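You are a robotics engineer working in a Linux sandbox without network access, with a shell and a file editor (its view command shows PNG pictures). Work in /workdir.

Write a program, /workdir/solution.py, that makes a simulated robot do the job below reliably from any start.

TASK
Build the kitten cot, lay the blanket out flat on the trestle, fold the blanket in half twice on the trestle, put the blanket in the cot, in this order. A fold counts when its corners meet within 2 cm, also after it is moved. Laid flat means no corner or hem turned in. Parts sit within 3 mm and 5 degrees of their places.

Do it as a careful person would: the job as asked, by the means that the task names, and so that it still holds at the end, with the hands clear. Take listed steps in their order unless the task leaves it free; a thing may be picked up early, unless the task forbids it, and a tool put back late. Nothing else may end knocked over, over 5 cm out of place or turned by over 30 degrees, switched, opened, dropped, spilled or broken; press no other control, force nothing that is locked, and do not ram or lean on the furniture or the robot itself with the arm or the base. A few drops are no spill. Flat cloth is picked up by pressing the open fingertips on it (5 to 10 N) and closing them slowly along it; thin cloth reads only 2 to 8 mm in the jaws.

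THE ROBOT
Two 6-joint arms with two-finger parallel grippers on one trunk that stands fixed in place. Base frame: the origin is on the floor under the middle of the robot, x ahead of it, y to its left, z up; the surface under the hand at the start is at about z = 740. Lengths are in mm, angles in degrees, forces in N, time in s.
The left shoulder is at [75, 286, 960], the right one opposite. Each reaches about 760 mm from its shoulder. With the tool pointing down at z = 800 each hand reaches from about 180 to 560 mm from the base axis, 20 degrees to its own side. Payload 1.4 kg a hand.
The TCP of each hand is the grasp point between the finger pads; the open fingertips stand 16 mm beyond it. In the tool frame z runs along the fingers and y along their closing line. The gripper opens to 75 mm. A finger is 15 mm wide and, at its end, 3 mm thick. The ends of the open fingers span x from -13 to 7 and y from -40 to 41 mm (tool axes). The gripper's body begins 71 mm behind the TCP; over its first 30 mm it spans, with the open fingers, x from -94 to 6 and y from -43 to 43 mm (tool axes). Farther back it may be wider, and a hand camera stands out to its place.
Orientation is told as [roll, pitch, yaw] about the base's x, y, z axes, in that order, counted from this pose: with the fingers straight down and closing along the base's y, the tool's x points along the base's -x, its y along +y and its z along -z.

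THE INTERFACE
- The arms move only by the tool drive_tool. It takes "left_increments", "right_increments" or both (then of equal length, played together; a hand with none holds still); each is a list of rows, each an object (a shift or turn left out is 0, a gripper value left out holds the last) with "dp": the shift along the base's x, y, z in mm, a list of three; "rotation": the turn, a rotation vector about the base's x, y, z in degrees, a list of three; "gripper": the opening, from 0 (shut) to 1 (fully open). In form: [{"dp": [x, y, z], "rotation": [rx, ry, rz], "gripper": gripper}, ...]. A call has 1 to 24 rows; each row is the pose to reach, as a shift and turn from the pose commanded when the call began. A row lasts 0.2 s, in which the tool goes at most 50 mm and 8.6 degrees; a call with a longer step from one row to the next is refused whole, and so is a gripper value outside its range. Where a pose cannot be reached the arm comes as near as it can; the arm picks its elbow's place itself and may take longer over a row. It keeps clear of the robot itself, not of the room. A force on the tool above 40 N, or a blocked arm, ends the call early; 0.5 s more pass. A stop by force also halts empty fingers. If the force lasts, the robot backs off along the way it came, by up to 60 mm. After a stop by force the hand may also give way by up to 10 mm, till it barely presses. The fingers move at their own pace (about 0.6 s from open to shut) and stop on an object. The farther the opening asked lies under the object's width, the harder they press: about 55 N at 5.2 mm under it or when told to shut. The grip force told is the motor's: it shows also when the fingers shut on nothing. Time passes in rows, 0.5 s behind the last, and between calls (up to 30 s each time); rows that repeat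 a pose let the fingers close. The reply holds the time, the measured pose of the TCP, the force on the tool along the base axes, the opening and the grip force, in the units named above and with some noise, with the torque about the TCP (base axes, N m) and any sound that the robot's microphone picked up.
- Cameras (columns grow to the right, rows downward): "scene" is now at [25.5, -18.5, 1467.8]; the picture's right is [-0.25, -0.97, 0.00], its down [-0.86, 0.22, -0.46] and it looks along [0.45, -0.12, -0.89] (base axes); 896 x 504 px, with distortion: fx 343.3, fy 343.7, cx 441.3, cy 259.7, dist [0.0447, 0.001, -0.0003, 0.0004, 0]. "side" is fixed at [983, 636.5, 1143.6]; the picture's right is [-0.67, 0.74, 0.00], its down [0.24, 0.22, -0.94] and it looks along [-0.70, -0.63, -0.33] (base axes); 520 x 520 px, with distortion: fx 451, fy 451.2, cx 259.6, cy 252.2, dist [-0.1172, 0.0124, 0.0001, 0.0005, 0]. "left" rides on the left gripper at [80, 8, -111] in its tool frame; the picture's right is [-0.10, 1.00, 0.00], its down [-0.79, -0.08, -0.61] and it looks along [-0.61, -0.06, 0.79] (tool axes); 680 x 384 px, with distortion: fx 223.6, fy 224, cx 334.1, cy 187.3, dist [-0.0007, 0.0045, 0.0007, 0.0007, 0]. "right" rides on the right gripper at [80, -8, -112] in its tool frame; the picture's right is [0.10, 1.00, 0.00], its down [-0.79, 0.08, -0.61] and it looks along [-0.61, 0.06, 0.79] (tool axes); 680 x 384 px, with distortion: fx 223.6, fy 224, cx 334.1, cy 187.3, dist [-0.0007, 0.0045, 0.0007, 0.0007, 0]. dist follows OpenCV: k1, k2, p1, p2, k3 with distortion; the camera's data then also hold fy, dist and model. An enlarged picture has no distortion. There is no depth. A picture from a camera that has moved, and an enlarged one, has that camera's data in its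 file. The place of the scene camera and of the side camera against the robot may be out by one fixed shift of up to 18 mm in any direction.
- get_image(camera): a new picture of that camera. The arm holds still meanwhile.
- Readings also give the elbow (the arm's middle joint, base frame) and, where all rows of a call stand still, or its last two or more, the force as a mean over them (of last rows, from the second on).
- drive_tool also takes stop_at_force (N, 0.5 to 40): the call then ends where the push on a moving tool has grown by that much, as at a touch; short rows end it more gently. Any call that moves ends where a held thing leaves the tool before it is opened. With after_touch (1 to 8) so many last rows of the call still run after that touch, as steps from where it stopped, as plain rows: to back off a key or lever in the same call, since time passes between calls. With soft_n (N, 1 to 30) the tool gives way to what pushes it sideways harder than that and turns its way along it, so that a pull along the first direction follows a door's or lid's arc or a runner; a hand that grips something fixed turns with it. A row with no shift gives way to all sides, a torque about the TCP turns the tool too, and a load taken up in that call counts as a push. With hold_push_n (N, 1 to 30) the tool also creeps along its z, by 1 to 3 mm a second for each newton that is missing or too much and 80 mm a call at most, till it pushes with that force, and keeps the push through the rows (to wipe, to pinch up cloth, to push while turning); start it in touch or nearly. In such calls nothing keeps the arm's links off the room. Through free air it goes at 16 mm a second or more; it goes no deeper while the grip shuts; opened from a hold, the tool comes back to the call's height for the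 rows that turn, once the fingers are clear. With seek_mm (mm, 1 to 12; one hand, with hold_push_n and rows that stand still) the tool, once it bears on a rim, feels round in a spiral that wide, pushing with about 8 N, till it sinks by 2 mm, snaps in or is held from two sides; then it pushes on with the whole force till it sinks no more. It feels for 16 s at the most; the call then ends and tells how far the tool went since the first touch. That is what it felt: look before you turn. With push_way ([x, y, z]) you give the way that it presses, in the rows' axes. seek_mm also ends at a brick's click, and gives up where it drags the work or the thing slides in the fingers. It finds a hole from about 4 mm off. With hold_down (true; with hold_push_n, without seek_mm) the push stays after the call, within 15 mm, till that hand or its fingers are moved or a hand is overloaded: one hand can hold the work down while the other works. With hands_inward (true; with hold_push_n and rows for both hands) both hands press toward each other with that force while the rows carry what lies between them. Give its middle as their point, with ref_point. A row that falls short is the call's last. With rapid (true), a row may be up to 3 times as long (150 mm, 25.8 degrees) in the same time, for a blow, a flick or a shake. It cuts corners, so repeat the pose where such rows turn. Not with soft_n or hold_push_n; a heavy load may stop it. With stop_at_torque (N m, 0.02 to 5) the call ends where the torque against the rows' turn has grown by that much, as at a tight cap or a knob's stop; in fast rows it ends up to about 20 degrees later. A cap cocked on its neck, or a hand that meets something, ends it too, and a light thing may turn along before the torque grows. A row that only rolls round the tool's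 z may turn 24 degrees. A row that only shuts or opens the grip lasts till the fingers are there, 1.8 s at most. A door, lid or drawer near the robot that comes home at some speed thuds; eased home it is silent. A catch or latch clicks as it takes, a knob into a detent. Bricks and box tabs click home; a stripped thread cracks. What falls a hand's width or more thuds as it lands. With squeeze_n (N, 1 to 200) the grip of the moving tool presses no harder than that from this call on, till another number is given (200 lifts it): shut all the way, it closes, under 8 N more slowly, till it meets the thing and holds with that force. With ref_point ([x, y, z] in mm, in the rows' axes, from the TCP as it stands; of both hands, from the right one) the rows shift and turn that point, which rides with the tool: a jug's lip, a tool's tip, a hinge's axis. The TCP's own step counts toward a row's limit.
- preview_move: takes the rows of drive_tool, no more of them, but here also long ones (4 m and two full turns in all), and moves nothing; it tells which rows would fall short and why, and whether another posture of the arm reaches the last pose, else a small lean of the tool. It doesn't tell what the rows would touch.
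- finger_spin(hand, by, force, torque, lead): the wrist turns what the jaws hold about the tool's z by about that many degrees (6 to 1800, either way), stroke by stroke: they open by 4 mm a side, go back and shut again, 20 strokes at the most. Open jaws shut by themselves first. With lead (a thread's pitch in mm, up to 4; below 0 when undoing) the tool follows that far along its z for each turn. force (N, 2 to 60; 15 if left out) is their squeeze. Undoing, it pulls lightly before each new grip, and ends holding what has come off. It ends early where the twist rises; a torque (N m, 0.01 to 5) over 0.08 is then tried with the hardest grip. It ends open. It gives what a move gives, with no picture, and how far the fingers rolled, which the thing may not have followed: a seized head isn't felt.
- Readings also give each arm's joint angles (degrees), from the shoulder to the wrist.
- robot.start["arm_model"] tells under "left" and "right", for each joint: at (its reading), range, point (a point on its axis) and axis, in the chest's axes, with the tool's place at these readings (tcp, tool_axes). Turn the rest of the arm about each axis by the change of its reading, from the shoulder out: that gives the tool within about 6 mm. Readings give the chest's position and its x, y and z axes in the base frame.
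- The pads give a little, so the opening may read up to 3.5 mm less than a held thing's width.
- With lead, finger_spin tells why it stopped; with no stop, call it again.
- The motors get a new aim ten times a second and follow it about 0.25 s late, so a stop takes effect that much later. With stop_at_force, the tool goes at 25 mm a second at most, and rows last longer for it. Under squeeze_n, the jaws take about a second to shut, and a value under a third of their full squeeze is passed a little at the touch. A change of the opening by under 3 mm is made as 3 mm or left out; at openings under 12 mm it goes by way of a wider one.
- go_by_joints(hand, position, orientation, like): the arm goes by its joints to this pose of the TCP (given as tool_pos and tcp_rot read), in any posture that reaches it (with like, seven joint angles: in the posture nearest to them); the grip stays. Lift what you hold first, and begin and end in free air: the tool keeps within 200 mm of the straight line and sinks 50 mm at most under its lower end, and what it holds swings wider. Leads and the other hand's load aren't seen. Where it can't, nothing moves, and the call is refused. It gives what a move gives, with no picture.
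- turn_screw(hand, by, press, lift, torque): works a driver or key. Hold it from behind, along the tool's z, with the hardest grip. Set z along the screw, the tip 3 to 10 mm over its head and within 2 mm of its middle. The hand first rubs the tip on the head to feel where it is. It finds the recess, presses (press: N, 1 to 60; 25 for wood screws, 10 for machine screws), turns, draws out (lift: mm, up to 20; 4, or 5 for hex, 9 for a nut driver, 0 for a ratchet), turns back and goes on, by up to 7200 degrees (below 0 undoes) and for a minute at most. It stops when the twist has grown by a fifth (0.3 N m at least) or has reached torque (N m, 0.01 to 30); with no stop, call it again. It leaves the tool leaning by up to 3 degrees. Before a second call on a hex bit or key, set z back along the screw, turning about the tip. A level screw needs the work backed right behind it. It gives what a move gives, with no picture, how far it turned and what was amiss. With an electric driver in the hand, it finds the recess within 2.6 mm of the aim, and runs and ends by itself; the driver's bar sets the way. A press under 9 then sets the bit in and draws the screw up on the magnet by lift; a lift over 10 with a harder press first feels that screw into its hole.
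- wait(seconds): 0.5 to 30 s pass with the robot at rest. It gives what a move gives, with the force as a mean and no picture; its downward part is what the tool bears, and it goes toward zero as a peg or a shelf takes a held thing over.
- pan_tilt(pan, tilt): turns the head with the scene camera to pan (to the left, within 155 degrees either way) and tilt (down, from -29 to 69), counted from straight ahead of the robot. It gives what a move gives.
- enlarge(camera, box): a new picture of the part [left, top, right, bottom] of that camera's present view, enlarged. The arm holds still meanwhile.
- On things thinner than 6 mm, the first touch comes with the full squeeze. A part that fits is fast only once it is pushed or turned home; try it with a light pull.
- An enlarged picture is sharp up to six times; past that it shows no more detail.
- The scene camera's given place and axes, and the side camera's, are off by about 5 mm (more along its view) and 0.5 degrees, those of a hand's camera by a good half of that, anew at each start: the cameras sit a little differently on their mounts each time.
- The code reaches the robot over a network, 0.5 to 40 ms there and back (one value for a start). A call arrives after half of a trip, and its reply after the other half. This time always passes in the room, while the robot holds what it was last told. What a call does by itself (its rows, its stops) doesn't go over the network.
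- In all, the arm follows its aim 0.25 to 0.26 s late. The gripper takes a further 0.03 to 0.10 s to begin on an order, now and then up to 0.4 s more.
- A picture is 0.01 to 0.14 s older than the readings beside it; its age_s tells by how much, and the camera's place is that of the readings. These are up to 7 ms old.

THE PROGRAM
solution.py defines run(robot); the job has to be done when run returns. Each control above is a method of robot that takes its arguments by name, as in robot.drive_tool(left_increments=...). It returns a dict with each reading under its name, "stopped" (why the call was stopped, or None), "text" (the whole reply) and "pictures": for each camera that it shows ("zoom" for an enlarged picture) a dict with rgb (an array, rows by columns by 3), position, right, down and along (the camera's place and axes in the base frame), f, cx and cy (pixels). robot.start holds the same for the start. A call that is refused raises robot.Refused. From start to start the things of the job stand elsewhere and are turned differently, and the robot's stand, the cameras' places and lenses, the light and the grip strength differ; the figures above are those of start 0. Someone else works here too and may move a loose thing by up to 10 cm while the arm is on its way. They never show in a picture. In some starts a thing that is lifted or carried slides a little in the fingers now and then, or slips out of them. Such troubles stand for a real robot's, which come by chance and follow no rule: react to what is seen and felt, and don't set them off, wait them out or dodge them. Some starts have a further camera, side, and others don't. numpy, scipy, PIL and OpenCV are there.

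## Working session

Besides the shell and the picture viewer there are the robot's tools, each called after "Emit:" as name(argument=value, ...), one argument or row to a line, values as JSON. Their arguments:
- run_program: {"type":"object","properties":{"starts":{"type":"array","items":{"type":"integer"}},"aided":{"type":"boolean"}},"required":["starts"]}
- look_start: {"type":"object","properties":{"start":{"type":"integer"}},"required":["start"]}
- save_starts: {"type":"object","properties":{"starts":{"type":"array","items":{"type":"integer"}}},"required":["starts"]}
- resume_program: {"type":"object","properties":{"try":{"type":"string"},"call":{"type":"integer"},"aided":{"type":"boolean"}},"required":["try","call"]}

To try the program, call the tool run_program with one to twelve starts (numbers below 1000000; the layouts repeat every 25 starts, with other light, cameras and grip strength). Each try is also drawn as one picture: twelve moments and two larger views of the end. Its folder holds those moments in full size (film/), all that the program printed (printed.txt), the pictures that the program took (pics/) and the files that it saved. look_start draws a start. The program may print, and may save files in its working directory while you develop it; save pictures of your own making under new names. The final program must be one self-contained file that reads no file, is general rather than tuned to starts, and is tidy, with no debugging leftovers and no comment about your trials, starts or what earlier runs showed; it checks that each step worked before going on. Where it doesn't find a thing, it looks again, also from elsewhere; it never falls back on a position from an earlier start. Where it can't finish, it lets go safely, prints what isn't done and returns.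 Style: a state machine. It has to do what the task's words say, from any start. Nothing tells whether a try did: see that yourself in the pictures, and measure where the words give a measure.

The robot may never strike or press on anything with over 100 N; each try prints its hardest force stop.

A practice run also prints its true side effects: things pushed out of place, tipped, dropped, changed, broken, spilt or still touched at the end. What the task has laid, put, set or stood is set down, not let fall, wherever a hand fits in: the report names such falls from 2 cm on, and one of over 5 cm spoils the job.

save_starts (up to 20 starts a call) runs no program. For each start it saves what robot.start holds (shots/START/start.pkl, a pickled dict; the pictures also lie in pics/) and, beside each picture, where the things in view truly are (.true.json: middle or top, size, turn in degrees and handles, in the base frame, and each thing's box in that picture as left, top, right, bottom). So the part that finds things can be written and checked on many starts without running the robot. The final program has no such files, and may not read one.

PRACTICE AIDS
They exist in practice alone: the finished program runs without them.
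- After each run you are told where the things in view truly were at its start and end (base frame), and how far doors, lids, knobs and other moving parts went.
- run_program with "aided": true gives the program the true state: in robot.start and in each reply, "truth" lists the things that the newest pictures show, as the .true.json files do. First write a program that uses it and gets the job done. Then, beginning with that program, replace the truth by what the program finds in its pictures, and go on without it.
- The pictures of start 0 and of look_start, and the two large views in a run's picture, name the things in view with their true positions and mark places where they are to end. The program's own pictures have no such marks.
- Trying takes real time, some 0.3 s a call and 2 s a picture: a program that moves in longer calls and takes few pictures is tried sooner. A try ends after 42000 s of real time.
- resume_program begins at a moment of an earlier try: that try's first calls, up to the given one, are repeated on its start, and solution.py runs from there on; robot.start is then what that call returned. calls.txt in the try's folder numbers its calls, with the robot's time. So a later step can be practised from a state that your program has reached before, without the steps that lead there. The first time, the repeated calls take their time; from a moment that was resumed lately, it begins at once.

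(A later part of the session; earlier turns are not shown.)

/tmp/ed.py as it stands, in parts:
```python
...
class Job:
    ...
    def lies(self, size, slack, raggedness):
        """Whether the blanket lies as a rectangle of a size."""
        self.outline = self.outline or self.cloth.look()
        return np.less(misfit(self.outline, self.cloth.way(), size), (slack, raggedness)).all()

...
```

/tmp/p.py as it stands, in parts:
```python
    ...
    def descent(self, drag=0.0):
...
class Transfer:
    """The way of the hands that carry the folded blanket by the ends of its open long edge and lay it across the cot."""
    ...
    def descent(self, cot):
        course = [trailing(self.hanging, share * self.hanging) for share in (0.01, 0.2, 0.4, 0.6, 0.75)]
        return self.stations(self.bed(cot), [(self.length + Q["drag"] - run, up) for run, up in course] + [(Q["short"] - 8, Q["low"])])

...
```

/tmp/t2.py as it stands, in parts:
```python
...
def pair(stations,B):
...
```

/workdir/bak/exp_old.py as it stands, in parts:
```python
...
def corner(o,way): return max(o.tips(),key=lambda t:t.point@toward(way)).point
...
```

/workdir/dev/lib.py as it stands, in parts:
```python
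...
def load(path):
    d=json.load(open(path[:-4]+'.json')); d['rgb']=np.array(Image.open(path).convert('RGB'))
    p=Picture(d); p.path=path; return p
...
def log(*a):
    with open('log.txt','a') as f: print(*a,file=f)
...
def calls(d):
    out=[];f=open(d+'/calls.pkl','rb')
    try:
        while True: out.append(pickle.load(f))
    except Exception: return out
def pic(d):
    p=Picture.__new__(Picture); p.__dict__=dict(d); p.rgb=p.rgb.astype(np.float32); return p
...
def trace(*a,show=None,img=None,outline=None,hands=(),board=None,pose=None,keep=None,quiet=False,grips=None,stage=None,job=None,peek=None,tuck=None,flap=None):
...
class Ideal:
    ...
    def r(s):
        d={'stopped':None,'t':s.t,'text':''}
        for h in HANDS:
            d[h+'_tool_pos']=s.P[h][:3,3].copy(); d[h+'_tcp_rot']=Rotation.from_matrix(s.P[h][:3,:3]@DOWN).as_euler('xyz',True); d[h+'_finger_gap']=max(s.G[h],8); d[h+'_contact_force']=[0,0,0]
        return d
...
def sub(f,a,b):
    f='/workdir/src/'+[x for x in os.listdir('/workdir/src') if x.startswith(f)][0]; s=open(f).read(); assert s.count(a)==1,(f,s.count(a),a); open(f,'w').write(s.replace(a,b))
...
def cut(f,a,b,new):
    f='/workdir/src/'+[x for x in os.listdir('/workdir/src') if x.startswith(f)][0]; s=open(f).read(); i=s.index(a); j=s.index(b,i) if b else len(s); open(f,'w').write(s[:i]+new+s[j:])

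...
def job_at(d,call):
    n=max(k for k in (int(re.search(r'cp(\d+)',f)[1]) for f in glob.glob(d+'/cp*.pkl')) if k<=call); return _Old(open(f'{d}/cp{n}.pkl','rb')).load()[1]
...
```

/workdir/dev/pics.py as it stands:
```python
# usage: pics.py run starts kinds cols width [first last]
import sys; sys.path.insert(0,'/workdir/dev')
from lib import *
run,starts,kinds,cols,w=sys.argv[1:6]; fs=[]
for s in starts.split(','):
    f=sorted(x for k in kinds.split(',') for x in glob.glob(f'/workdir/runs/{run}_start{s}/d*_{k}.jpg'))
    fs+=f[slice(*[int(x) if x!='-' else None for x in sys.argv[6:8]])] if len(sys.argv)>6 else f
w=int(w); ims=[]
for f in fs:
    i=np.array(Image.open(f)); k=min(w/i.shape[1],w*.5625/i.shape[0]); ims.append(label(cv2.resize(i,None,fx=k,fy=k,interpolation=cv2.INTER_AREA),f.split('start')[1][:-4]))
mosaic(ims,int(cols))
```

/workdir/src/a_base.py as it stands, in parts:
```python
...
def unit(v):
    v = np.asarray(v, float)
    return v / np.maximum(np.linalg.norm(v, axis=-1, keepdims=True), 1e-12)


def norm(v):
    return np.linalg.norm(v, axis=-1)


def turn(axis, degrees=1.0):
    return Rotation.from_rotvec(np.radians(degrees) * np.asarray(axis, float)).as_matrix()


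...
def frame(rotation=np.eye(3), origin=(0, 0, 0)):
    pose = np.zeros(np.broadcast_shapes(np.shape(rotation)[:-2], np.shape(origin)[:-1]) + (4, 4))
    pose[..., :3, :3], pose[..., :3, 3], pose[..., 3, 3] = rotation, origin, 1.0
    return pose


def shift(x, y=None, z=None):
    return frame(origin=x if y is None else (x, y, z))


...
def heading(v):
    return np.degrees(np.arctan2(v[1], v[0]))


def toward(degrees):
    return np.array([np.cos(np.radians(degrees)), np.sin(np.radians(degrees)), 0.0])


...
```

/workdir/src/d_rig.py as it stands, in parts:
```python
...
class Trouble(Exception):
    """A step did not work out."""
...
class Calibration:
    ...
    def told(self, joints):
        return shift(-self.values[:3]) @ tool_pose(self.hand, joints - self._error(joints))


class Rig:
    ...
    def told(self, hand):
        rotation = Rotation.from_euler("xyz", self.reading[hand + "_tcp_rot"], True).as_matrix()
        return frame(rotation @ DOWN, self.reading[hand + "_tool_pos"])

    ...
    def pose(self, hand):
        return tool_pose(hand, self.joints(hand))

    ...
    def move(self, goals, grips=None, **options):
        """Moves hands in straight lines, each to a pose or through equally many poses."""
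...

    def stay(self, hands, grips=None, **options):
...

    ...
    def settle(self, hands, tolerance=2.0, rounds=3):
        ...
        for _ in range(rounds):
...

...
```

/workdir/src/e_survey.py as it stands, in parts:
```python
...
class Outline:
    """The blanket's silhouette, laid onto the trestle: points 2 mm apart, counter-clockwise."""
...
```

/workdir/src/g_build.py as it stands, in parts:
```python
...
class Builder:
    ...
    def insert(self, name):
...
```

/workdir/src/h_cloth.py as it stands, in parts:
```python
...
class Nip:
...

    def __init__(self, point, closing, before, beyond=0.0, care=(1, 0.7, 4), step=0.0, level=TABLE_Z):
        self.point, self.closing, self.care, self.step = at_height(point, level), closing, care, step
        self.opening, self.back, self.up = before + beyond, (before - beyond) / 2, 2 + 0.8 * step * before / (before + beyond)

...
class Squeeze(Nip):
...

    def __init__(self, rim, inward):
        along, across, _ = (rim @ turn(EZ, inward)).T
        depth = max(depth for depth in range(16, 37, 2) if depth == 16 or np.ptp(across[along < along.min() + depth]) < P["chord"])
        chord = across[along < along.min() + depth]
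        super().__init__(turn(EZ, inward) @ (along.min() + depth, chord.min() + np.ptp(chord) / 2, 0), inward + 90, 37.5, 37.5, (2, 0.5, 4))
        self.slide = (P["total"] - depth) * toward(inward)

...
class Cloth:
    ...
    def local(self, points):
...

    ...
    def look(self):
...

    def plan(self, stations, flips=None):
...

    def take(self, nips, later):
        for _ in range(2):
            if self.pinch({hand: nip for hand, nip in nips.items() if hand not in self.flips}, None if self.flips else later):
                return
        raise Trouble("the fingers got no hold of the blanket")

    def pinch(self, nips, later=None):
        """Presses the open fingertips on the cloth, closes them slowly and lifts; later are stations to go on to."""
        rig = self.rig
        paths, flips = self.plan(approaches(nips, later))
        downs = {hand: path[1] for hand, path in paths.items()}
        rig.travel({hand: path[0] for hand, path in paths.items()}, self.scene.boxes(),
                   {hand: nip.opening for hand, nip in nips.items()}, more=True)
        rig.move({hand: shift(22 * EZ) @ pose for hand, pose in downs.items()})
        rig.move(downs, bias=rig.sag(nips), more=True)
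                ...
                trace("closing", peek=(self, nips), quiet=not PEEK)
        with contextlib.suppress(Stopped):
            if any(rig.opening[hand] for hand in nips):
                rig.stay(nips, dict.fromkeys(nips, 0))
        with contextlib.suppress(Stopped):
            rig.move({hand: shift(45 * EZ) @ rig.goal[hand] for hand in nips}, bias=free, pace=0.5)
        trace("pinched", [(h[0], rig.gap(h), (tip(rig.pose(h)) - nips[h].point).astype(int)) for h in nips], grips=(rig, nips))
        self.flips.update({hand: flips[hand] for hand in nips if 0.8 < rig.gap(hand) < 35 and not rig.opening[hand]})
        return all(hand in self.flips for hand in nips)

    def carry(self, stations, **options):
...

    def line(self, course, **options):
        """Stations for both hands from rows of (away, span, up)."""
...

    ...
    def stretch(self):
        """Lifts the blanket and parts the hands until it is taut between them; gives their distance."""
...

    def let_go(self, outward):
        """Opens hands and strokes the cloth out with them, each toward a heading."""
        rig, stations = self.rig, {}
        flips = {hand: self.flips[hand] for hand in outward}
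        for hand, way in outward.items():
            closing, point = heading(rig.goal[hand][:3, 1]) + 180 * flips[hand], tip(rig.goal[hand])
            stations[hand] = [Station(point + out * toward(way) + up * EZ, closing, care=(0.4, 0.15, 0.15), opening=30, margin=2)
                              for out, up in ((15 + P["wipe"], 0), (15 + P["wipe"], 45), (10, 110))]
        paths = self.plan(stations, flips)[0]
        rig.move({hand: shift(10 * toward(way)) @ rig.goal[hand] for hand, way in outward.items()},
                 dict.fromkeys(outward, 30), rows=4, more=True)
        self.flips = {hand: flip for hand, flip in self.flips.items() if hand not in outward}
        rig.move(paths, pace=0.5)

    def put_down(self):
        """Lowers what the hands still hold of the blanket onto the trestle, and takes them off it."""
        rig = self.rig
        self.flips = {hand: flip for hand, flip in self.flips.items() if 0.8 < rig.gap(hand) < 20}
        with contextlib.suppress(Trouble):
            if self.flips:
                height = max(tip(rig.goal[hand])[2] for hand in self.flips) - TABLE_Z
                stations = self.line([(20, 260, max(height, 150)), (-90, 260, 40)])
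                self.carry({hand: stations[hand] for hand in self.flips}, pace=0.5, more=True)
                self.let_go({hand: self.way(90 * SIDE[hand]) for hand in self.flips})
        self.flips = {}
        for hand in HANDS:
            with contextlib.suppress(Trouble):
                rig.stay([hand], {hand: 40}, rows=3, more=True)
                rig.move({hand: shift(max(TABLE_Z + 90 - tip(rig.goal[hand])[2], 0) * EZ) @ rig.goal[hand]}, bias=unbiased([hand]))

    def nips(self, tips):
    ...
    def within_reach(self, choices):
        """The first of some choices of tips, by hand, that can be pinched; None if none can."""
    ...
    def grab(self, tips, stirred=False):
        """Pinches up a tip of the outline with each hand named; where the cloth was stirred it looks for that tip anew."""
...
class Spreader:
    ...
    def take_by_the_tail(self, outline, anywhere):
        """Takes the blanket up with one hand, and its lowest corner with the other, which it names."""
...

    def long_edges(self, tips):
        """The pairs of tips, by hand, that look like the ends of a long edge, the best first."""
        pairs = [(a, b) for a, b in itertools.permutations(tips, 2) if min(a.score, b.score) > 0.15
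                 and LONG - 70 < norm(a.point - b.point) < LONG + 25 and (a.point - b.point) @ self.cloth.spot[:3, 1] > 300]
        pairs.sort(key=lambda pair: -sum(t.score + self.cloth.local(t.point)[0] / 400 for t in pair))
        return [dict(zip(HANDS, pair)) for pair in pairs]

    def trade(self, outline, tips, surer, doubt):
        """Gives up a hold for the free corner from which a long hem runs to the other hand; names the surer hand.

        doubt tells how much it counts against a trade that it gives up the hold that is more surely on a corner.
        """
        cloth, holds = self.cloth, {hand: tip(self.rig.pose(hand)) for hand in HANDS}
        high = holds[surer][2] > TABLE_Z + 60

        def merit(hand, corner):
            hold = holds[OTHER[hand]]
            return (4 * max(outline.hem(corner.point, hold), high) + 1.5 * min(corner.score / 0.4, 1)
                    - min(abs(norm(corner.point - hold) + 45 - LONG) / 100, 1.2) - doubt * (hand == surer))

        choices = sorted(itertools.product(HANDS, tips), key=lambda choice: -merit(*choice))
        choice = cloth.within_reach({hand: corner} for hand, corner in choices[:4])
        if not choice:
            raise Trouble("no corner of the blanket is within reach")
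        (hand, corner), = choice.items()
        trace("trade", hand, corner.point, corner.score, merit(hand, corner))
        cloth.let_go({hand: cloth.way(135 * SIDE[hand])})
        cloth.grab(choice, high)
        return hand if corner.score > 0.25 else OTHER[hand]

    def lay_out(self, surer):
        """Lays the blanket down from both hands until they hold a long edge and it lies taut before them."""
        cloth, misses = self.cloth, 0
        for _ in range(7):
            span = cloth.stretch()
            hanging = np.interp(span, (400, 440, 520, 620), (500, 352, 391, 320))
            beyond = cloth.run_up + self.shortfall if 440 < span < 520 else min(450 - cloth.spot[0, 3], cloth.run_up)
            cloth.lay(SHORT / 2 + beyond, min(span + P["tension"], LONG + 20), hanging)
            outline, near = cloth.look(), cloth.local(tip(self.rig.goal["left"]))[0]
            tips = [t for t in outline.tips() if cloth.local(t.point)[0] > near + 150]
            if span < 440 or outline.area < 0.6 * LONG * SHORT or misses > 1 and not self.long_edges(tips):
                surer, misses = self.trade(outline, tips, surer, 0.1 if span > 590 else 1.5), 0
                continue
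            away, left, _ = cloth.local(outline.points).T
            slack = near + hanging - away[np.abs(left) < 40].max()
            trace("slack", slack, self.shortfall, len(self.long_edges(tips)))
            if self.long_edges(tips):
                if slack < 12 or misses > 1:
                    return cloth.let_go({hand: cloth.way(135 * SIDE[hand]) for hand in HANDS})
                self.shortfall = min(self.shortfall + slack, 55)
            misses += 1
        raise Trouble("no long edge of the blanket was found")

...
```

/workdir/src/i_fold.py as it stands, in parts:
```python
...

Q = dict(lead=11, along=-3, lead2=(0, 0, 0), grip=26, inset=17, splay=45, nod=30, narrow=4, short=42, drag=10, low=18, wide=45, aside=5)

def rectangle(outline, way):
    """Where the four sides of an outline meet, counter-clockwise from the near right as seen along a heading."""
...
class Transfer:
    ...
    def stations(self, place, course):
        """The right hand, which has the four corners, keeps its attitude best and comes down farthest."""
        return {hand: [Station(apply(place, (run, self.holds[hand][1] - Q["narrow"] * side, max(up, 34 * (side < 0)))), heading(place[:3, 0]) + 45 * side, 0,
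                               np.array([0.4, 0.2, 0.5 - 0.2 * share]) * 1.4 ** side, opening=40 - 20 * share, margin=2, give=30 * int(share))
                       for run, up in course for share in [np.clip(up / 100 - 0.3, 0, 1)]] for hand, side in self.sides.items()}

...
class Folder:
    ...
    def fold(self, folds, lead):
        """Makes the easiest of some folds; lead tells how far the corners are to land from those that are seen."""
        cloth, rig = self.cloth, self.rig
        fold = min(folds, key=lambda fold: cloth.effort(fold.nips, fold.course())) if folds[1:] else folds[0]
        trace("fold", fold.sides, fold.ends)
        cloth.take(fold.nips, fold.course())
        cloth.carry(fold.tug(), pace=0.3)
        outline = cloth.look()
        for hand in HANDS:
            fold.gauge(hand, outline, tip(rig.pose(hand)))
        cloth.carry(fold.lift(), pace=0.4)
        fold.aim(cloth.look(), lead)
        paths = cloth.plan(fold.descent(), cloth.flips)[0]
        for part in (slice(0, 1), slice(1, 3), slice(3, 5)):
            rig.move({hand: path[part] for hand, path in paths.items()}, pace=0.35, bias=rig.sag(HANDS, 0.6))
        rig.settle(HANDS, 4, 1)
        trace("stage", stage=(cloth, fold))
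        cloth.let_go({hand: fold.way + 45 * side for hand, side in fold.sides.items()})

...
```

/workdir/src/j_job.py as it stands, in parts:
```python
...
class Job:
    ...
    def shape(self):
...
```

```bash
cd /workdir && for s in 7 11 14 1 5; do echo == $s; grep -E "stage|^FOLD[12]|flap" runs/075_start$s/log.txt | sed -E 's/^\[[^]]*\] //; s/, /,/g; s/ z \[[^]]*\]//g; s/d0.*jpg//' | cut -c1-250; done; cat dev/aim2.py
```

```text
== 7
flap left 22.01 tip [7,-21,24] hem [None,16,15] 
flap right 32.79 tip [8,20,25] hem [None,23,23] 
stage l tip [-21,-18,18] off [1,-1,1] C [[3,9,3],[-19,-23,20]] r tip [-33,17,17] off [-1,0,0] C [[7,15,3],[-22,11,36]] 
FOLD1 [196 523 196 522] A [12,3,11] B [7,-5,5]
flap left 29.28 tip [8,-22,23] hem [15,15,17] 
flap right 27.80 tip [6,21,26] hem [None,None,None] 
stage l tip [-30,-22,23] off [0,-5,0] C [[-3,-3,3],[4,-9,7],[-25,-31,28],[-43,-15,34]] r tip [-28,24,26] off [0,7,3] C [] 
FOLD2 [201 272 211 253] [7,-5,7] [17,-7,11] [3,-20,27] max 20
== 11
flap left 12.00 tip [11,-22,23] hem [None,20,20] 
flap right 23.68 tip [9,21,22] hem [None,None,22] 
stage l tip [-12,-17,16] off [0,0,-1] C [[12,13,3],[-4,-5,33]] r tip [-23,18,15] off [1,1,-2] C [[3,16,5],[-19,26,28]] 
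FOLD1 [193 533 195 520] A [15,10,7] B [8,2,14]
flap left 31.36 tip [8,-25,18] hem [22,21,20] 
flap right 27.05 tip [8,18,25] hem [None,None,None] 
stage l tip [-30,-22,23] off [2,-5,0] C [[-18,-8,2],[-14,-5,14],[-45,-12,30],[-26,-25,33]] r tip [-31,28,32] off [-4,11,9] C [] 
FOLD2 [210 285 208 248] [7,2,10] [38,0,3] [21,-15,19] max 38
== 14
flap left 30.79 tip [12,-21,23] hem [None,None,20] 
flap right 34.22 tip [12,23,21] hem [None,None,None] 
stage l tip [-30,-21,19] off [1,-4,2] C [[0,6,3],[-21,-35,37]] r tip [-34,21,18] off [0,4,1] C [[4,13,3],[-54,11,16]] 
FOLD1 [192 538 204 516] A [37,24,3] B [24,-16,16]
flap left 28.41 tip [8,-21,22] hem [22,19,19] 
flap right 21.85 tip [7,18,22] hem [None,None,None] 
stage l tip [-28,-18,23] off [0,-1,0] C [[-17,-12,2],[3,-11,4],[-41,-2,15]] r tip [-23,18,25] off [-1,1,2] C [[-141,-40,4]] 
FOLD2 [188 278 199 246] [19,2,6] [12,9,20] [-138,-225,3] max 277
== 1
flap left 20.41 tip [9,-21,24] hem [None,19,17] 
flap right 30.52 tip [13,22,24] hem [None,None,20] 
stage l tip [-19,-20,18] off [1,-3,1] C [[-1,9,3],[-17,-32,18]] r tip [-30,20,17] off [1,3,0] C [[6,14,4],[-34,11,36]] 
FOLD1 [197 527 202 517] A [26,16,19] B [20,-1,9]
flap left 29.19 tip [9,-24,18] hem [19,18,17] 
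flap right 22.91 tip [6,17,25] hem [None,None,None] 
stage l tip [-27,-20,22] off [2,-3,-1] C [[-14,-14,3],[-1,-8,11],[-43,-12,29]] r tip [-25,20,26] off [-2,3,3] C [[-166,-34,17]] 
== 5
flap left 27.64 tip [12,-21,25] hem [None,21,21] 
flap right 18.55 tip [11,24,21] hem [None,None,20] 
stage l tip [-28,-17,16] off [-1,0,-1] C [[-9,9,3],[-26,-13,35]] r tip [-19,18,17] off [0,1,0] C [[5,10,3],[-14,20,36]] 
FOLD1 [194 533 197 510] A [13,2,8] B [5,-2,8]
import sys; sys.path.insert(0,'/workdir/dev')
from lib import *
import lib
ims=[]
for s in sys.argv[2:]:
    d=f'runs/{sys.argv[1]}_start{s}'; S=shots(d); L=open(d+'/log.txt').read().split('\n'); st=None
    for l in L:
        m=re.search(r'\[(\d+) .*STATE (\w+)',l)
        if m: st=m[2]; c0=int(m[1]); k=0
        if st=='FOLD_TWICE' and '_blanket.jpg' in l:
            k+=1
            if k!=2: continue
            n=int(l[1:].split()[0]); j=job_at(d,c0); old,R=j.shape(); c=j.cloth
            new=Outline(Picture(Still(S)._p(n),j.rig.gains,j.rig.correction),j.scene.on_table)
            n0=max(k for k in S if k<=c0); C0,C1=[np.array(S[i][2]['blanket']['own_corners'])[c.ids]-c.off for i in (n0,n)]
            f=Fold(old,np.roll(R,1,0),{'left':1,'right':-1},2,np.clip(-40-R[1,1],30,245)); T=f.slide('left',new,f.drag)
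            print(s,'before',(C0[[1,0]]-R[1])[:,:2].round().tolist(),'after',(C1[[1,0]]-apply(T,R[1]))[:,:2].round().tolist(),'A',(C0[[2,3]]-R[2])[:,:2].round().tolist())
            for o,M,C in ((old,np.eye(4),C0),(new,T,C1)):
                p=o.picture; im=u8(p)
                for u in p.pixels(apply(M,old.points[::2])): cv2.circle(im,tuple(u.astype(int)),0,(255,255,0),-1)
                for u in p.pixels(C[:2]): cv2.drawMarker(im,tuple(u.astype(int)),(0,255,255),cv2.MARKER_CROSS,6,1)
                u=p.pixels(apply(M,R[1])).astype(int); cv2.circle(im,tuple(u),2,(0,0,255),-1); ims.append(cv2.resize(im[max(u[1]-40,0):u[1]+210,u[0]-190:u[0]+60],(400,400)))
mosaic(ims,4)
```

```bash
cd /workdir && cat > dev/tipcal.py <<'E'
import sys; sys.path.insert(0,'/workdir/dev')
from lib import *
import lib
lib.trace=lambda *a,**k:None
def peak(o,c,way):
    near=o.points[norm(o.points-c)<60]; return near[np.argmax(near@toward(way))]
rows=[]
for d in sorted(glob.glob('runs/0[5-7]*_start*')):
    off=None
    for f in sorted(glob.glob(d+'/z*.pkl')):
        try: tag,ps,R,C=pickle.load(open(f,'rb'))
        except Exception: continue
        if tag not in('FLAT','1'): continue
        try: o=Outline(pic(ps[0]),lambda p:np.ones(len(p)))
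        except Exception: continue
        u=unit(R[1]+R[0]-R[2]-R[3]); A=np.array([u,np.cross(EZ,u),EZ]).T; w=heading(u)
        if tag=='FLAT': off=C[1]-R[1]; off[2]=0; t0=(peak(o,R[1],w+45)-R[1])@A; offA=C[2]-R[2]; offA[2]=0
        elif off is not None:
            T=peak(o,R[1],w+45); b=(C[[1,0]]-off); TA=peak(o,R[2],w+135); a=C[[2,3]]-offA
            if norm(b[0]-b[1])>40: continue
            print(d[5:],'flat tip',t0[:2].round(),'b2-b1',((b[1]-b[0])@A).round(),'mid-R',((b.mean(0)-R[1])@A)[:2].round(),'mid-T',((b.mean(0)-T)@A)[:2].round(),'| A',((a[1]-a[0])@A).round(),'bot-R',((a[0]-R[2])@A)[:2].round(),'bot-T',((a[0]-TA)@A)[:2].round())
            rows.append(np.r_[((b.mean(0)-R[1])@A)[:2],((b.mean(0)-T)@A)[:2],((a[0]-R[2])@A)[:2],((a[0]-TA)@A)[:2]])
print(np.mean(rows,0),np.std(rows,0))
E
python3 dev/tipcal.py | tail -32
```

```text
nan nan
numpy/_core/fromnumeric.py:3860: RuntimeWarning: Mean of empty slice.
  return _methods._mean(a, axis=axis, dtype=dtype,
numpy/_core/_methods.py:144: RuntimeWarning: invalid value encountered in scalar divide
  ret = ret.dtype.type(ret / rcount)
numpy/_core/_methods.py:222: RuntimeWarning: Degrees of freedom <= 0 for slice
  ret = _var(a, axis=axis, dtype=dtype, out=out, ddof=ddof,
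numpy/_core/_methods.py:180: RuntimeWarning: invalid value encountered in divide
  arrmean = um.true_divide(arrmean, div, out=arrmean,
numpy/_core/_methods.py:214: RuntimeWarning: invalid value encountered in scalar divide
  ret = ret.dtype.type(ret / rcount)
```

```bash
cd /workdir && ls runs/*/z*.pkl | wc -l; python3 - <<'E'
import sys; sys.path.insert(0,'/workdir/dev')
from lib import *
tag,ps,R,C=pickle.load(open(sorted(glob.glob('runs/075_start7/z*.pkl'))[0],'rb')); print(tag)
o=Outline(pic(ps[0]),lambda p:np.ones(len(p))); print(o.area)
print(sorted(glob.glob('runs/075_start7/z*.pkl')))
E
```

```text
68
1
104260.2143223486
['runs/075_start7/z113.pkl', 'runs/075_start7/z135.pkl', 'runs/075_start7/z174.pkl', 'runs/075_start7/z208.pkl']
```

```bash
cd /workdir && python3 - <<'E'
s=open('dev/tipcal.py').read()
a=s.index("    for f in sorted(glob.glob(d+'/z*.pkl')):"); b=s.index("        u=unit(")
s=s[:a]+"""    if not os.path.exists(d+'/log.txt'): continue
    for n,st in re.findall(r'\\[(\\d+) [^\\n]*STATE (FOLD_\\w+)',open(d+'/log.txt').read()):
        tag='FLAT' if st=='FOLD_ONCE' else '1'; k=max(int(f[-7:-4]) for f in glob.glob(d+'/o???.pkl') if int(f[-7:-4])<=int(n)); _,pts,T=pickle.load(open(f'{d}/o{k:03d}.pkl','rb'))
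        o=Outline.__new__(Outline); o.points=pts; R=rectangle(o,job_at(d,int(n)).cloth.way()); C=np.array(T['own_corners'],float)
        if tag=='FLAT': ids=[int(np.argmin(norm(C-r))) for r in R]
        C=C[ids]
"""+s[b:]
open('dev/tipcal.py','w').write(s)
E
python3 dev/tipcal.py 2>&1 | tail -32
```

```text
055_start1 flat tip [-4. -4.] b2-b1 [8. 3. 6.] mid-R [-6. -5.] mid-T [-2. -1.] | A [16.  8. 22.] bot-R [  4. -24.] bot-T [ -7. -18.]
055_start10 flat tip [-3. -2.] b2-b1 [19. 25.  0.] mid-R [ -9. -16.] mid-T [ -6. -10.] | A [28. 12.  4.] bot-R [ 2. -9.] bot-T [0. 4.]
055_start13 flat tip [-3. -1.] b2-b1 [13.  6.  0.] mid-R [-14. -15.] mid-T [-4. -4.] | A [20. 13.  9.] bot-R [ -2. -20.] bot-T [-20. -19.]
055_start19 flat tip [-3. -2.] b2-b1 [ 5.  8. 16.] mid-R [-14. -13.] mid-T [ -9. -11.] | A [20. 20.  8.] bot-R [ -2. -18.] bot-T [-21. -17.]
055_start2 flat tip [-1. -2.] b2-b1 [12. -4.  1.] mid-R [-13.  -2.] mid-T [-7.  3.] | A [19. 10.  3.] bot-R [  3. -19.] bot-T [-1. -0.]
055_start7 flat tip [-7. -4.] b2-b1 [20. 12.  9.] mid-R [ -9. -18.] mid-T [-8. -9.] | A [26. 30. 12.] bot-R [ -1. -30.] bot-T [-29. -33.]
059_start11 flat tip [-2. -1.] b2-b1 [ 9. -3. 13.] mid-R [-14.  -3.] mid-T [-10.  -9.] | A [20. -3. 12.] bot-R [-2. -2.] bot-T [-3.  0.]
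059_start11 flat tip [-2. -1.] b2-b1 [ 9. -3. 13.] mid-R [-15.  -3.] mid-T [-10.  -9.] | A [20. -3. 12.] bot-R [-2. -2.] bot-T [-4. -1.]
059_start13 flat tip [-2. -4.] b2-b1 [ 13. -11.  13.] mid-R [-10.  -2.] mid-T [-11.   0.] | A [28. -4. 16.] bot-R [-2. -4.] bot-T [-2.  3.]
059_start2 flat tip [-1. -3.] b2-b1 [ 14. -10.  15.] mid-R [-13.  -2.] mid-T [-14.  -2.] | A [24. 14.  5.] bot-R [  0. -20.] bot-T [-3.  0.]
059_start7 flat tip [-1. -4.] b2-b1 [10.  1.  5.] mid-R [-11.  -3.] mid-T [-7.  0.] | A [ 9. -8. 13.] bot-R [2. 5.] bot-T [-0.  3.]
074_start0 flat tip [-4. -1.] b2-b1 [ 9. 16. 11.] mid-R [-13. -12.] mid-T [ -7. -13.] | A [20.  8.  7.] bot-R [  1. -15.] bot-T [-3. -1.]
074_start13 flat tip [-2. -2.] b2-b1 [10.  0.  6.] mid-R [-9.  1.] mid-T [-7. -3.] | A [21. -1.  6.] bot-R [-2. -3.] bot-T [-2.  1.]
074_start19 flat tip [-2. -7.] b2-b1 [ 5.  6. 19.] mid-R [-15.  -9.] mid-T [-8. -7.] | A [20. 10. 14.] bot-R [  1. -17.] bot-T [-16. -13.]
074_start2 flat tip [-4. -3.] b2-b1 [ 7. -7.  5.] mid-R [-5. -3.] mid-T [-1. -0.] | A [12. -1.  6.] bot-R [0. 1.] bot-T [-1.  1.]
074_start4 flat tip [-1. -3.] b2-b1 [ 12. -12.   5.] mid-R [-14.  -4.] mid-T [-8.  7.] | A [18.  1.  6.] bot-R [-2. -0.] bot-T [-5.  2.]
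075_start1 flat tip [-2. -1.] b2-b1 [20. -1.  6.] mid-R [ -6. -13.] mid-T [-10.  -5.] | A [26. 16. 16.] bot-R [  0. -22.] bot-T [-23. -22.]
075_start11 flat tip [-2. -1.] b2-b1 [8. 2. 9.] mid-R [-16.  -8.] mid-T [-7. -6.] | A [15. 10.  4.] bot-R [-12.   7.] bot-T [-14.  24.]
075_start14 flat tip [-3. -2.] b2-b1 [ 24. -16.  13.] mid-R [ -8. -16.] mid-T [-14.  -0.] | A [37. 24.  0.] bot-R [  3. -19.] bot-T [-0.  4.]
075_start5 flat tip [-1. -4.] b2-b1 [ 5. -2.  5.] mid-R [-17.   0.] mid-T [-5. -0.] | A [13.  2.  5.] bot-R [ 0. -3.] bot-T [0. 1.]
075_start7 flat tip [-3. -1.] b2-b1 [ 7. -5.  2.] mid-R [-11.  -3.] mid-T [-3.  1.] | A [12.  3.  8.] bot-R [-1. -9.] bot-T [-2. -1.]
[-11.4  -7.   -7.6  -3.6  -0.5 -10.6  -7.4  -3.9] [ 3.4  6.   3.4  5.1  3.1 10.3  8.8 12.1]
```

```bash
cd /workdir && cat > dev/cmd.py <<'E'
import sys; sys.path.insert(0,'/workdir/dev')
from lib import *
for s in sys.argv[3:]:
    d=f'runs/{sys.argv[1]}_start{s}'; txt=open(d+'/log.txt').read(); S=re.findall(r'\[(\d+) [^\n]*STATE (\w+)',txt)
    for (n,st),(m,_) in zip(S,S[1:]):
        if st!=sys.argv[2]: continue
        j=job_at(d,int(n)); g=j.rig; cmd=dict(g.sent); A=turn(EZ,j.cloth.way(-90*(st=='FOLD_TWICE'))); print('==',s)
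        for c in calls(d):
            if int(n)<c[0]<=int(m) and c[1]=='drive_tool':
                g.reading=c[3]
                for h in HANDS:
                    if h+'_increments' in c[2]: r=c[2][h+'_increments'][-1]; cmd[h]=frame(turn(r.get('rotation',[0,0,0]))@cmd[h][:3,:3],cmd[h][:3,3]+r['dp'])
                print(c[0],*[(((tip(cmd[h])-tip(g.told(h)))@A).round().astype(int).tolist(),int(tip(g.pose(h))[2]-740)) for h in HANDS],'span',round(norm(tip(g.pose('left'))-tip(g.pose('right')))),'cmd+',round(norm(tip(cmd['left'])-tip(cmd['right']))-norm(tip(g.told('left'))-tip(g.told('right')))))
E
python3 dev/cmd.py 075 FOLD_ONCE 7 11 14 1;python3 dev/cmd.py 075 FOLD_TWICE 7 11
```

```text
== 7
94 ([-1, 0, -3], 37) ([-1, -1, -1], 34) span 493 cmd+ 1
95 ([0, -1, -2], 26) ([0, -1, 0], 23) span 495 cmd+ 0
96 ([0, 4, -11], 2) ([-1, -6, -7], 1) span 497 cmd+ 9
97 ([-5, 8, -13], 2) ([-3, -8, -9], 1) span 470 cmd+ 17
98 ([0, 2, 1], 42) ([2, -3, 2], 44) span 468 cmd+ 5
101 ([-1, 3, -2], 23) ([-2, -4, -1], 25) span 474 cmd+ 7
103 ([2, 3, -3], 186) ([2, -2, -2], 177) span 477 cmd+ 4
105 ([4, 4, -2], 180) ([4, -2, 0], 170) span 477 cmd+ 6
106 ([1, 3, -4], 95) ([-1, -5, -2], 90) span 476 cmd+ 9
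107 ([1, 5, -5], 17) ([1, -4, -2], 16) span 479 cmd+ 9
109 ([3, 1, 4], 119) ([1, -1, 4], 121) span 500 cmd+ 2
== 11
89 ([-1, 0, -1], 54) ([0, 0, -1], 54) span 480 cmd+ 0
90 ([-2, -1, -2], 25) ([-2, 0, -2], 26) span 481 cmd+ -1
91 ([-15, 2, -13], 6) ([-8, -6, -8], 2) span 480 cmd+ 7
92 ([-23, 7, -14], 5) ([-14, -7, -10], 3) span 460 cmd+ 13
93 ([-5, 1, 0], 43) ([-1, -2, 0], 43) span 463 cmd+ 2
96 ([-6, 5, -1], 23) ([-5, -4, 0], 22) span 470 cmd+ 9
98 ([-1, 4, -1], 189) ([4, -2, -2], 178) span 473 cmd+ 5
100 ([0, 4, 1], 183) ([6, -4, 0], 173) span 474 cmd+ 8
101 ([-1, 7, -3], 100) ([1, -5, -2], 93) span 472 cmd+ 12
102 ([-1, 5, -3], 16) ([0, -7, -2], 18) span 475 cmd+ 13
103 ([-1, 5, -3], 16) ([-1, -9, 0], 15) span 478 cmd+ 14
105 ([1, -1, 5], 118) ([1, 0, 4], 118) span 506 cmd+ -1
== 14
96 ([1, 0, -1], 29) ([-2, -1, -2], 31) span 469 cmd+ 2
97 ([3, 0, -1], 24) ([-2, 0, 0], 24) span 471 cmd+ 0
98 ([10, 6, -17], 4) ([-1, 10, -10], 1) span 471 cmd+ -3
99 ([9, 10, -19], 4) ([-2, 9, -12], 2) span 456 cmd+ 2
100 ([0, 1, 2], 42) ([-3, -2, 2], 43) span 458 cmd+ 2
103 ([-3, 4, -1], 23) ([-7, -6, 3], 21) span 467 cmd+ 10
105 ([3, 4, -3], 180) ([2, -7, 0], 171) span 467 cmd+ 11
107 ([5, 7, -3], 173) ([3, -10, 3], 165) span 472 cmd+ 17
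108 ([0, 11, -6], 92) ([-2, -13, 1], 89) span 474 cmd+ 24
109 ([-2, 15, -8], 20) ([2, -18, -3], 20) span 472 cmd+ 33
110 ([-3, 19, -10], 19) ([2, -22, -3], 17) span 475 cmd+ 41
112 ([1, 0, 4], 115) ([0, 0, 4], 123) span 529 cmd+ 0
== 1
72 ([-2, 0, -2], 32) ([-2, -1, -2], 34) span 475 cmd+ 1
73 ([-1, 0, -2], 25) ([0, 0, 0], 26) span 475 cmd+ 0
74 ([2, 6, -13], 3) ([-6, -4, -5], 4) span 477 cmd+ 10
75 ([-1, 8, -15], 4) ([-7, -4, -6], 3) span 462 cmd+ 13
76 ([0, 2, 1], 42) ([-3, -1, 2], 44) span 460 cmd+ 4
79 ([-4, 5, -2], 23) ([-7, -6, -1], 23) span 471 cmd+ 10
81 ([3, 3, -3], 184) ([1, -7, -2], 175) span 471 cmd+ 10
83 ([4, 3, -3], 179) ([5, -8, 1], 168) span 475 cmd+ 11
84 ([3, 6, -3], 94) ([0, -9, -1], 90) span 475 cmd+ 15
85 ([0, 8, -6], 20) ([0, -12, -1], 18) span 472 cmd+ 21
86 ([-1, 11, -7], 17) ([-1, -15, -1], 17) span 474 cmd+ 26
88 ([0, 0, 4], 116) ([1, 1, 5], 122) span 514 cmd+ -1
== 7
114 ([1, -1, -4], 107) ([-3, 0, 0], 118) span 169 cmd+ 0
115 ([0, 0, -2], 28) ([1, 0, -3], 28) span 175 cmd+ 0
116 ([-3, -17, -24], 3) ([40, -17, -56], 5) span 176 cmd+ 0
117 ([2, -17, -28], 2) ([44, -4, -55], 3) span 148 cmd+ -15
118 ([1, -1, 3], 41) ([0, 3, 6], 38) span 126 cmd+ -4
121 ([-2, 6, -1], 22) ([0, -4, -5], 26) span 153 cmd+ 8
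123 ([0, 5, 3], 237) ([-3, -5, 3], 237) span 153 cmd+ 10
127 ([3, 7, 1], 244) ([-2, -3, 4], 243) span 158 cmd+ 11
128 ([3, 6, 1], 128) ([2, -9, -8], 140) span 154 cmd+ 13
129 ([4, 12, -1], 24) ([3, -15, -8], 28) span 147 cmd+ 26
130 ([5, 17, 0], 22) ([4, -22, -10], 25) span 151 cmd+ 38
132 ([-1, 2, 7], 128) ([-3, 1, 4], 122) span 202 cmd+ 1
== 11
110 ([3, 1, 2], 138) ([-2, -1, 1], 146) span 200 cmd+ -3
111 ([0, -1, -1], 27) ([-2, -1, -3], 29) span 174 cmd+ 0
112 ([-6, -22, -29], 5) ([36, -24, -60], 11) span 175 cmd+ 3
113 ([-2, -21, -31], 4) ([43, -12, -60], 8) span 143 cmd+ -8
114 ([1, -1, 3], 43) ([-1, 3, 7], 37) span 125 cmd+ -4
117 ([-2, 7, 5], 17) ([-3, -2, -4], 24) span 153 cmd+ 9
119 ([2, 2, 0], 241) ([1, -2, -3], 246) span 158 cmd+ 4
123 ([3, 2, 1], 242) ([-2, -3, 5], 240) span 156 cmd+ 6
124 ([4, 5, 4], 127) ([1, -7, -5], 138) span 151 cmd+ 12
125 ([3, 10, 1], 24) ([6, -18, -13], 34) span 141 cmd+ 27
126 ([1, 15, 1], 22) ([11, -29, -21], 31) span 144 cmd+ 43
128 ([-1, 1, 8], 126) ([0, 1, 0], 117) span 198 cmd+ 1
```

```bash
cd /workdir && awk '/STATE TUCK_IN/,/STATE TIDY/' runs/075_start7/log.txt | sed -E 's/^\[([0-9]+)[^]]*\] /\1 /; s/, /,/g' | cut -c1-260; python3 - <<'E'
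import sys; sys.path.insert(0,'/workdir/dev')
from lib import *
d='runs/075_start7'; S=re.findall(r'\[(\d+) [^\n]*STATE (\w+)',open(d+'/log.txt').read())
for (n,st),(m,_) in zip(S,S[1:]):
    if st=='TUCK_IN':
        j=job_at(d,int(n)); g=j.rig; t=Transfer(*j.shape()); print([(h,k.closing,k.point) for h,k in t.nips.items()])
        for c in calls(d):
            if int(n)<c[0]<=int(m) and c[1]=='drive_tool':
                g.reading=c[3]; print(c[0],*[(tip(g.pose(h)).round(),(g.pose(h)[:3,2]*100).round(),round(heading(g.pose(h)[:3,1])),g.gap(h)) for h in HANDS])
E
python3 dev/pics.py 075 7 taken,over,laid,zoom,pinched 3 640 -6 -
```

```text
157 STATE TUCK_IN 
159 pressed [(array([-0.4, 0.2,-0.7]),array([-0.,-0.,-1.])),(array([-1.4, 1.4,-0.1]),array([ 0.3,-0.4,-0.9]))] 
163 pinched [('l',8.7,array([-12,-10, 38])),('r',9.9,array([-12, 17, 40]))] CORNER [[-146,139,41]] CORNER [[0,26,-6],[-7,27,9],[-3,16,39],[2,31,33]] d028_pinched.jpg
164 taken [[0,0,34],[6,4,50],[1,-5,74],[-5,10,80]] max 16 span 193.64 196.07 [8.7,9.9] d029_taken.jpg
168 over [[0,0,221],[13,4,240],[14,-9,264],[7,2,273]] max 16 span 182.49 187.69 [8.4,9.5] d030_over.jpg
170 laid [[0,0,31],[24,7,42],[32,-9,62],[25,-1,74]] max 33 span 187.60 188.37 [8.0,9.5] d031_laid.jpg
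173 blanket 0.29 TRUE [[504,-386,772],[504,-379,787],[501,-359,771],[499,-375,771]] 0.26 d032_blanket.jpg
FOLDCOT [207 254 208 271] [16,-3,31] [27,2,32] [20,2,47] max 27
174 zoom d033_zoom.jpg
checkpoint 174
174 STATE TIDY_UP 
[('left', np.float64(491.3681730892182), array([497.3, 167.8, 740. ])), ('right', np.float64(221.36817308921817), array([476.8, -52.5, 740. ]))]
158 (array([498., 168., 768.]), array([   1.,   -0., -100.]), 131, 74.9) (array([477., -53., 765.]), array([ 33., -37., -87.]), 41, 74.9)
159 (array([497., 168., 741.]), array([  -1.,    1., -100.]), 132, 74.9) (array([475., -51., 742.]), array([ 32., -38., -87.]), 41, 74.9)
160 (array([491., 160., 741.]), array([   0.,   -0., -100.]), 132, 8.7) (array([472., -34., 743.]), array([ 36., -37., -86.]), 41, 10.3)
161 (array([485., 157., 778.]), array([  -2.,   -0., -100.]), 132, 8.7) (array([464., -35., 780.]), array([ 33., -38., -86.]), 41, 9.9)
165 (array([ 388.,   16., 1007.]), array([ 23., -28., -93.]), 136, 8.4) (array([ 386., -167., 1013.]), array([ 28.,   7., -96.]), 52, 9.5)
166 (array([ 297., -160.,  983.]), array([  3., -45., -89.]), 120, 8.4) (array([ 293., -341.,  985.]), array([ 16., -14., -98.]), 45, 9.5)
167 (array([ 291., -159.,  983.]), array([  2., -45., -89.]), 120, 8.4) (array([ 288., -341.,  984.]), array([ 15., -14., -98.]), 45, 9.5)
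169 (array([ 461., -159.,  801.]), array([ 33., -21., -92.]), 147, 8.0) (array([ 465., -346.,  787.]), array([  -1.,   -0., -100.]), 57, 9.5)
171 (array([ 473., -150.,  902.]), array([ 34., -20., -92.]), 149, 45.2) (array([ 472., -353.,  881.]), array([  -2.,   -1., -100.]), 59, 45.2)
172 (array([635.,  46., 930.]), array([ 46., -16., -87.]), 172, 45.2) (array([ 472., -354.,  881.]), array([  -2.,   -1., -100.]), 59, 45.2)
```

View /tmp/m.png

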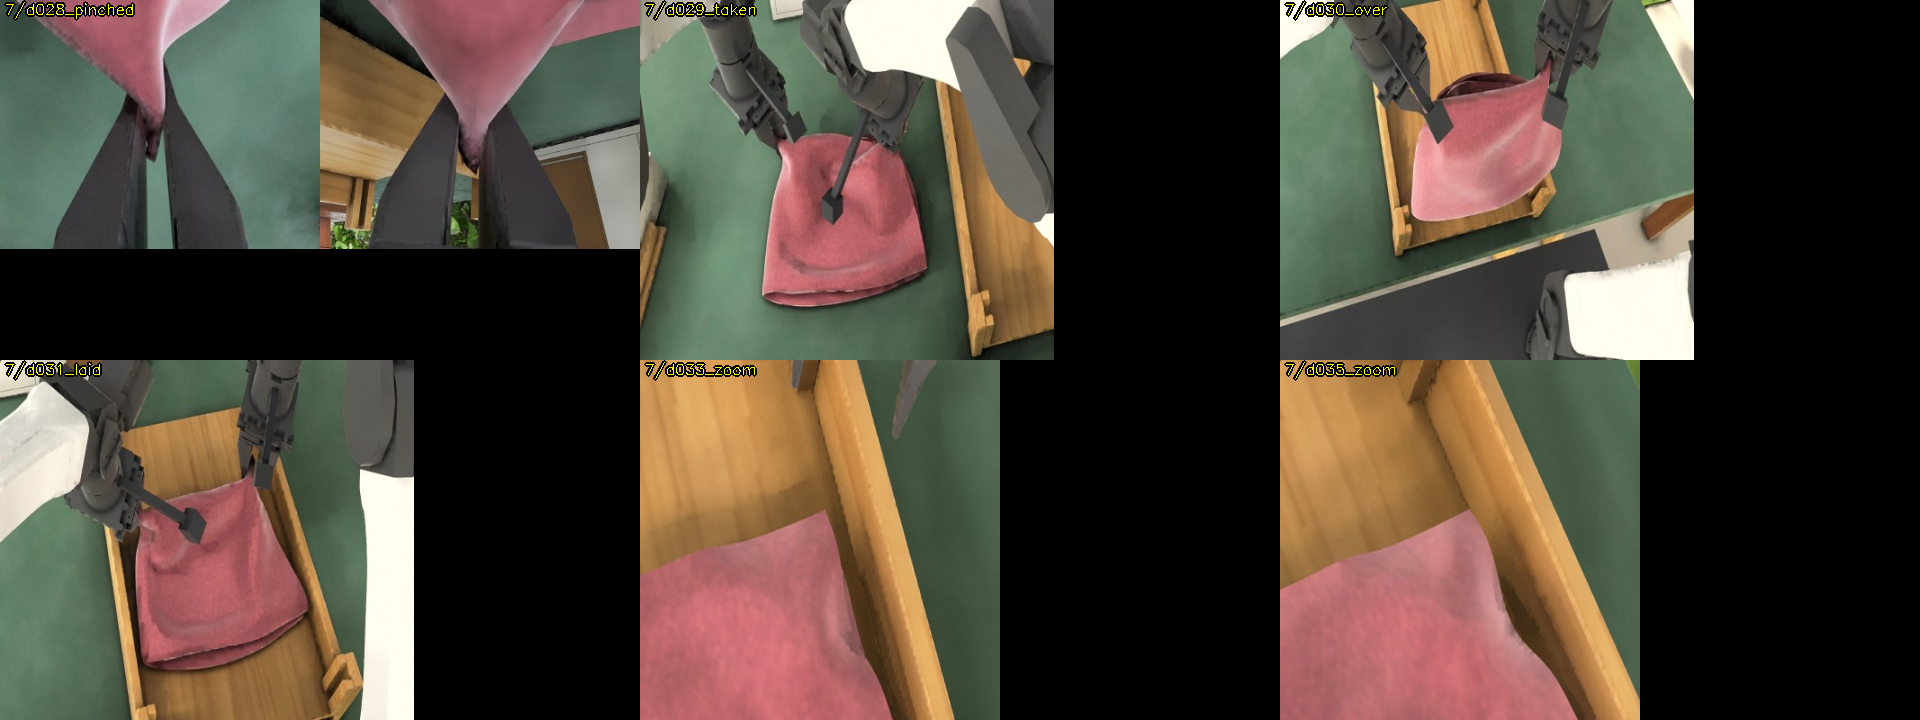

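```bash
cd /workdir && python3 - <<'E'
import sys; sys.path.insert(0,'/workdir/dev')
from lib import *
sub('d','''        short = "out of reach" in self.reading["text"] and re.search(r"\\b%d\\b" % len(rows), self.reading["text"].split("can:")[1].split("(")[0])
        if stop or short:''','''        if stop or "out of reach" in self.reading["text"]:''')
sub('h','''    def __init__(self, point, closing, before, beyond=0.0,''','''    THINNEST = 0.8

    def __init__(self, point, closing, before, beyond=0.0,''')
sub('h','''    def __init__(self, rim, inward):''','''    THINNEST = 7.2

    def __init__(self, rim, inward):''')
cut('h','    def take(self, nips, later):','    def pinch(','''    def take(self, nips, later):
        if not self.pinch(nips, later):
            raise Trouble("the fingers got no good hold of the blanket")

''')
sub('h','return all(hand in self.flips for hand in nips)','return all(hand in self.flips and rig.gap(hand) > nip.THINNEST for hand, nip in nips.items())')
sub('h','''        rig.move({hand: shift(10 * toward(way)) @ rig.goal[hand] for hand, way in outward.items()},
                 dict.fromkeys(outward, 30), rows=4, more=True)''','''        rig.stay(outward, dict.fromkeys(outward, 13), rows=2, more=True)
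        rig.move({hand: shift(10 * toward(way)) @ rig.goal[hand] for hand, way in outward.items()},
                 dict.fromkeys(outward, (13, 30, 30)), rows=4, more=True)''')
sub('h','''    def let_go(self, outward):''','''    def lower(self, paths, yielding):
        """Follows both hands' paths in stages; yielding tells by what share each gives way to the taut hem between them."""
        rig, eased = self.rig, np.zeros(3)
        for part in (slice(0, 1), slice(1, 3), slice(3, None), slice(-1, None)):
            across = tip(rig.goal["left"]) - tip(rig.goal["right"])
            eased += max(norm(across) - self.span() - 5, 0) * unit(across)
            rig.move({hand: shift(-SIDE[hand] * yielding[hand] * eased) @ path[part] for hand, path in paths.items()}, pace=0.35)
        trace("eased", eased)
        rig.settle(HANDS, 4, 1)

    def let_go(self, outward):''')
cut('h','            if self.flips:\n                height','        self.flips = {}\n        for hand in HANDS','''            if self.flips:
                height = max(tip(rig.goal[hand])[2] for hand in self.flips) - TABLE_Z
                if height > 70:
                    stations = self.line([(20, 260, max(height, 150)), (-90, 260, 60)])
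                    self.carry({hand: stations[hand] for hand in self.flips}, pace=0.5, more=True)
                rig.move({hand: shift(np.clip(17 - height, -28, 0) * EZ) @ rig.goal[hand] for hand in self.flips}, pace=0.3, more=True)
                self.let_go({hand: heading(tip(rig.goal[hand]) - self.scene.heap[0][:3, 3]) for hand in self.flips})
''')
cut('h','    def long_edges(','    def trade(','''    def long_edges(self, tips, score=0.15):
        """The pairs of tips, by hand, that look like the ends of a long edge, the best first."""
        pairs = [(a, b) for a, b in itertools.permutations(tips, 2) if min(a.score, b.score) >= score
                 and LONG - 70 < norm(a.point - b.point) < LONG + 25 and (a.point - b.point) @ self.cloth.spot[:3, 1] > 400]
        pairs.sort(key=lambda pair: max(LONG - 15 - norm(pair[0].point - pair[1].point), 0) / 20
                   - sum(t.score + self.cloth.local(t.point)[0] / 400 for t in pair))
        return [dict(zip(HANDS, pair)) for pair in pairs]

''')
sub('h','''                    - min(abs(norm(corner.point - hold) + 45 - LONG) / 100, 1.2) - doubt''','''                    - min(abs(norm(corner.point - hold) + 25 - LONG) / 40, 1.2 if high else 3) - doubt''')
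cut('h','        cloth, misses = self.cloth, 0',None,'''        cloth, again = self.cloth, False
        for _ in range(7):
            span = cloth.stretch()
            hanging = np.interp(span, (400, 440, 520, 620), (500, 352, 391, 320))
            beyond = cloth.run_up + self.shortfall if 440 < span < 520 else min(450 - cloth.spot[0, 3], cloth.run_up)
            cloth.lay(SHORT / 2 + beyond, min(span + P["tension"], LONG + 20), hanging)
            outline, near = cloth.look(), cloth.local(tip(self.rig.goal["left"]))[0]
            tips = [t for t in outline.tips() if cloth.local(t.point)[0] > near + 150]
            if span < 440 or outline.area < 0.6 * LONG * SHORT:
                surer, again = self.trade(outline, tips, surer, 0.1 if span > 590 else 1.5), False
                continue
            away, left, _ = cloth.local(outline.points).T
            slack = near + hanging - away[np.abs(left) < 40].max()
            trace("slack", slack, self.shortfall, len(self.long_edges(tips)))
            if slack < 12 or again:
                return cloth.let_go({hand: cloth.way(135 * SIDE[hand]) for hand in HANDS})
            self.shortfall, again = min(self.shortfall + slack * bool(self.long_edges(tips)), 55), True
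        raise Trouble("no long edge of the blanket was found")

    def spread(self, outline, afresh):
        """One round of laying the blanket out; afresh, it makes no use of how the blanket lies."""
        edge = not afresh and self.cloth.within_reach(self.long_edges(outline.tips(), 0.15 * (outline.area < 0.72 * LONG * SHORT))[:5])
        if edge:
            self.cloth.grab(edge)
        self.lay_out("left" if edge else self.take_by_the_tail(outline, afresh))
''')
cut('i','        paths = cloth.plan(fold.descent()','        trace("stage"','''        cloth.lower(cloth.plan(fold.descent(), cloth.flips)[0],
                    {hand: (1 - side * (fold.layers - 1)) / 2 for hand, side in fold.sides.items()})
''')
sub('i','lead2=(0, 0, 0), grip=26, inset=17','lead2=(-14, 7, 0), tilt=36, grip=26, inset=18')
sub('i','margin=2, give=30 * int(share))','margin=2, give=30 * int(share), sway=Q["tilt"] * (side > 0) * (1 - share))')
E
grep -n "re\.\(search\|match\|find\)" src/*.py; cat dev/off_job.py
```

```text
import sys; sys.path.insert(0,'/workdir/dev')
from lib import *
import lib
from lib import _Old
Outline.follow=lambda s,o,p,g:g
_t=lib.trace; lib.trace=lambda *a,**k:None
_pp=lib.plan_paths
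def pp(rig,st,*a):
    r=_pp(rig,st,*a); print('  plan',len(min(st.values(),key=len)),round(r[0],1),*[(h[0],r[2][h],tip(p[-1]).astype(int).tolist(),p[-1][:3,2].round(1).tolist(),int(wrap(heading(p[-1][:3,1])+180*r[2][h]-st[h][-1].closing))) for h,p in r[1].items()]); return r
lib.plan_paths=pp
for s in sys.argv[3:]:
  d=f'runs/{sys.argv[1]}_start{s}'; T=open(d+'/log.txt').read()
  for name in sys.argv[2].split(','):
    call=re.search(r'STATE '+name+r'.*',T); call=re.findall(r'checkpoint (\d+)',T[:call.start()])[-1]
    g,j,st=_Old(open(f'{d}/cp{call}.pkl','rb')).load(); print(s,st.name,call)
    r=Ideal(); r.P=dict(g.sent); g.robot=r; c=j.cloth; o=j.outline=Outline(j.outline.picture,j.scene.on_table); c.look=lambda:o; t=time.time()
    try:
        if name=='DRAW_COT_NEAR':
            j.scene.find_cot=lambda:0; j.builder.steer_cot=lambda goal,t:j.scene.expect_cot(goal); j.draw_cot_near(); tr=Transfer(*j.shape())
            print('  cot',j.scene.cot[:2,3],heading(j.scene.cot[:3,1]),tr.strain(j.scene.cot),tr.length,tr.holds,[norm(n.slide) for n in tr.nips.values()]); j.tuck_in()
        else: getattr(j,name.lower())()
    except Trouble as e: print(e,[(t.name,t.lineno) for t in traceback.extract_tb(e.__traceback__)[1:]])
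```

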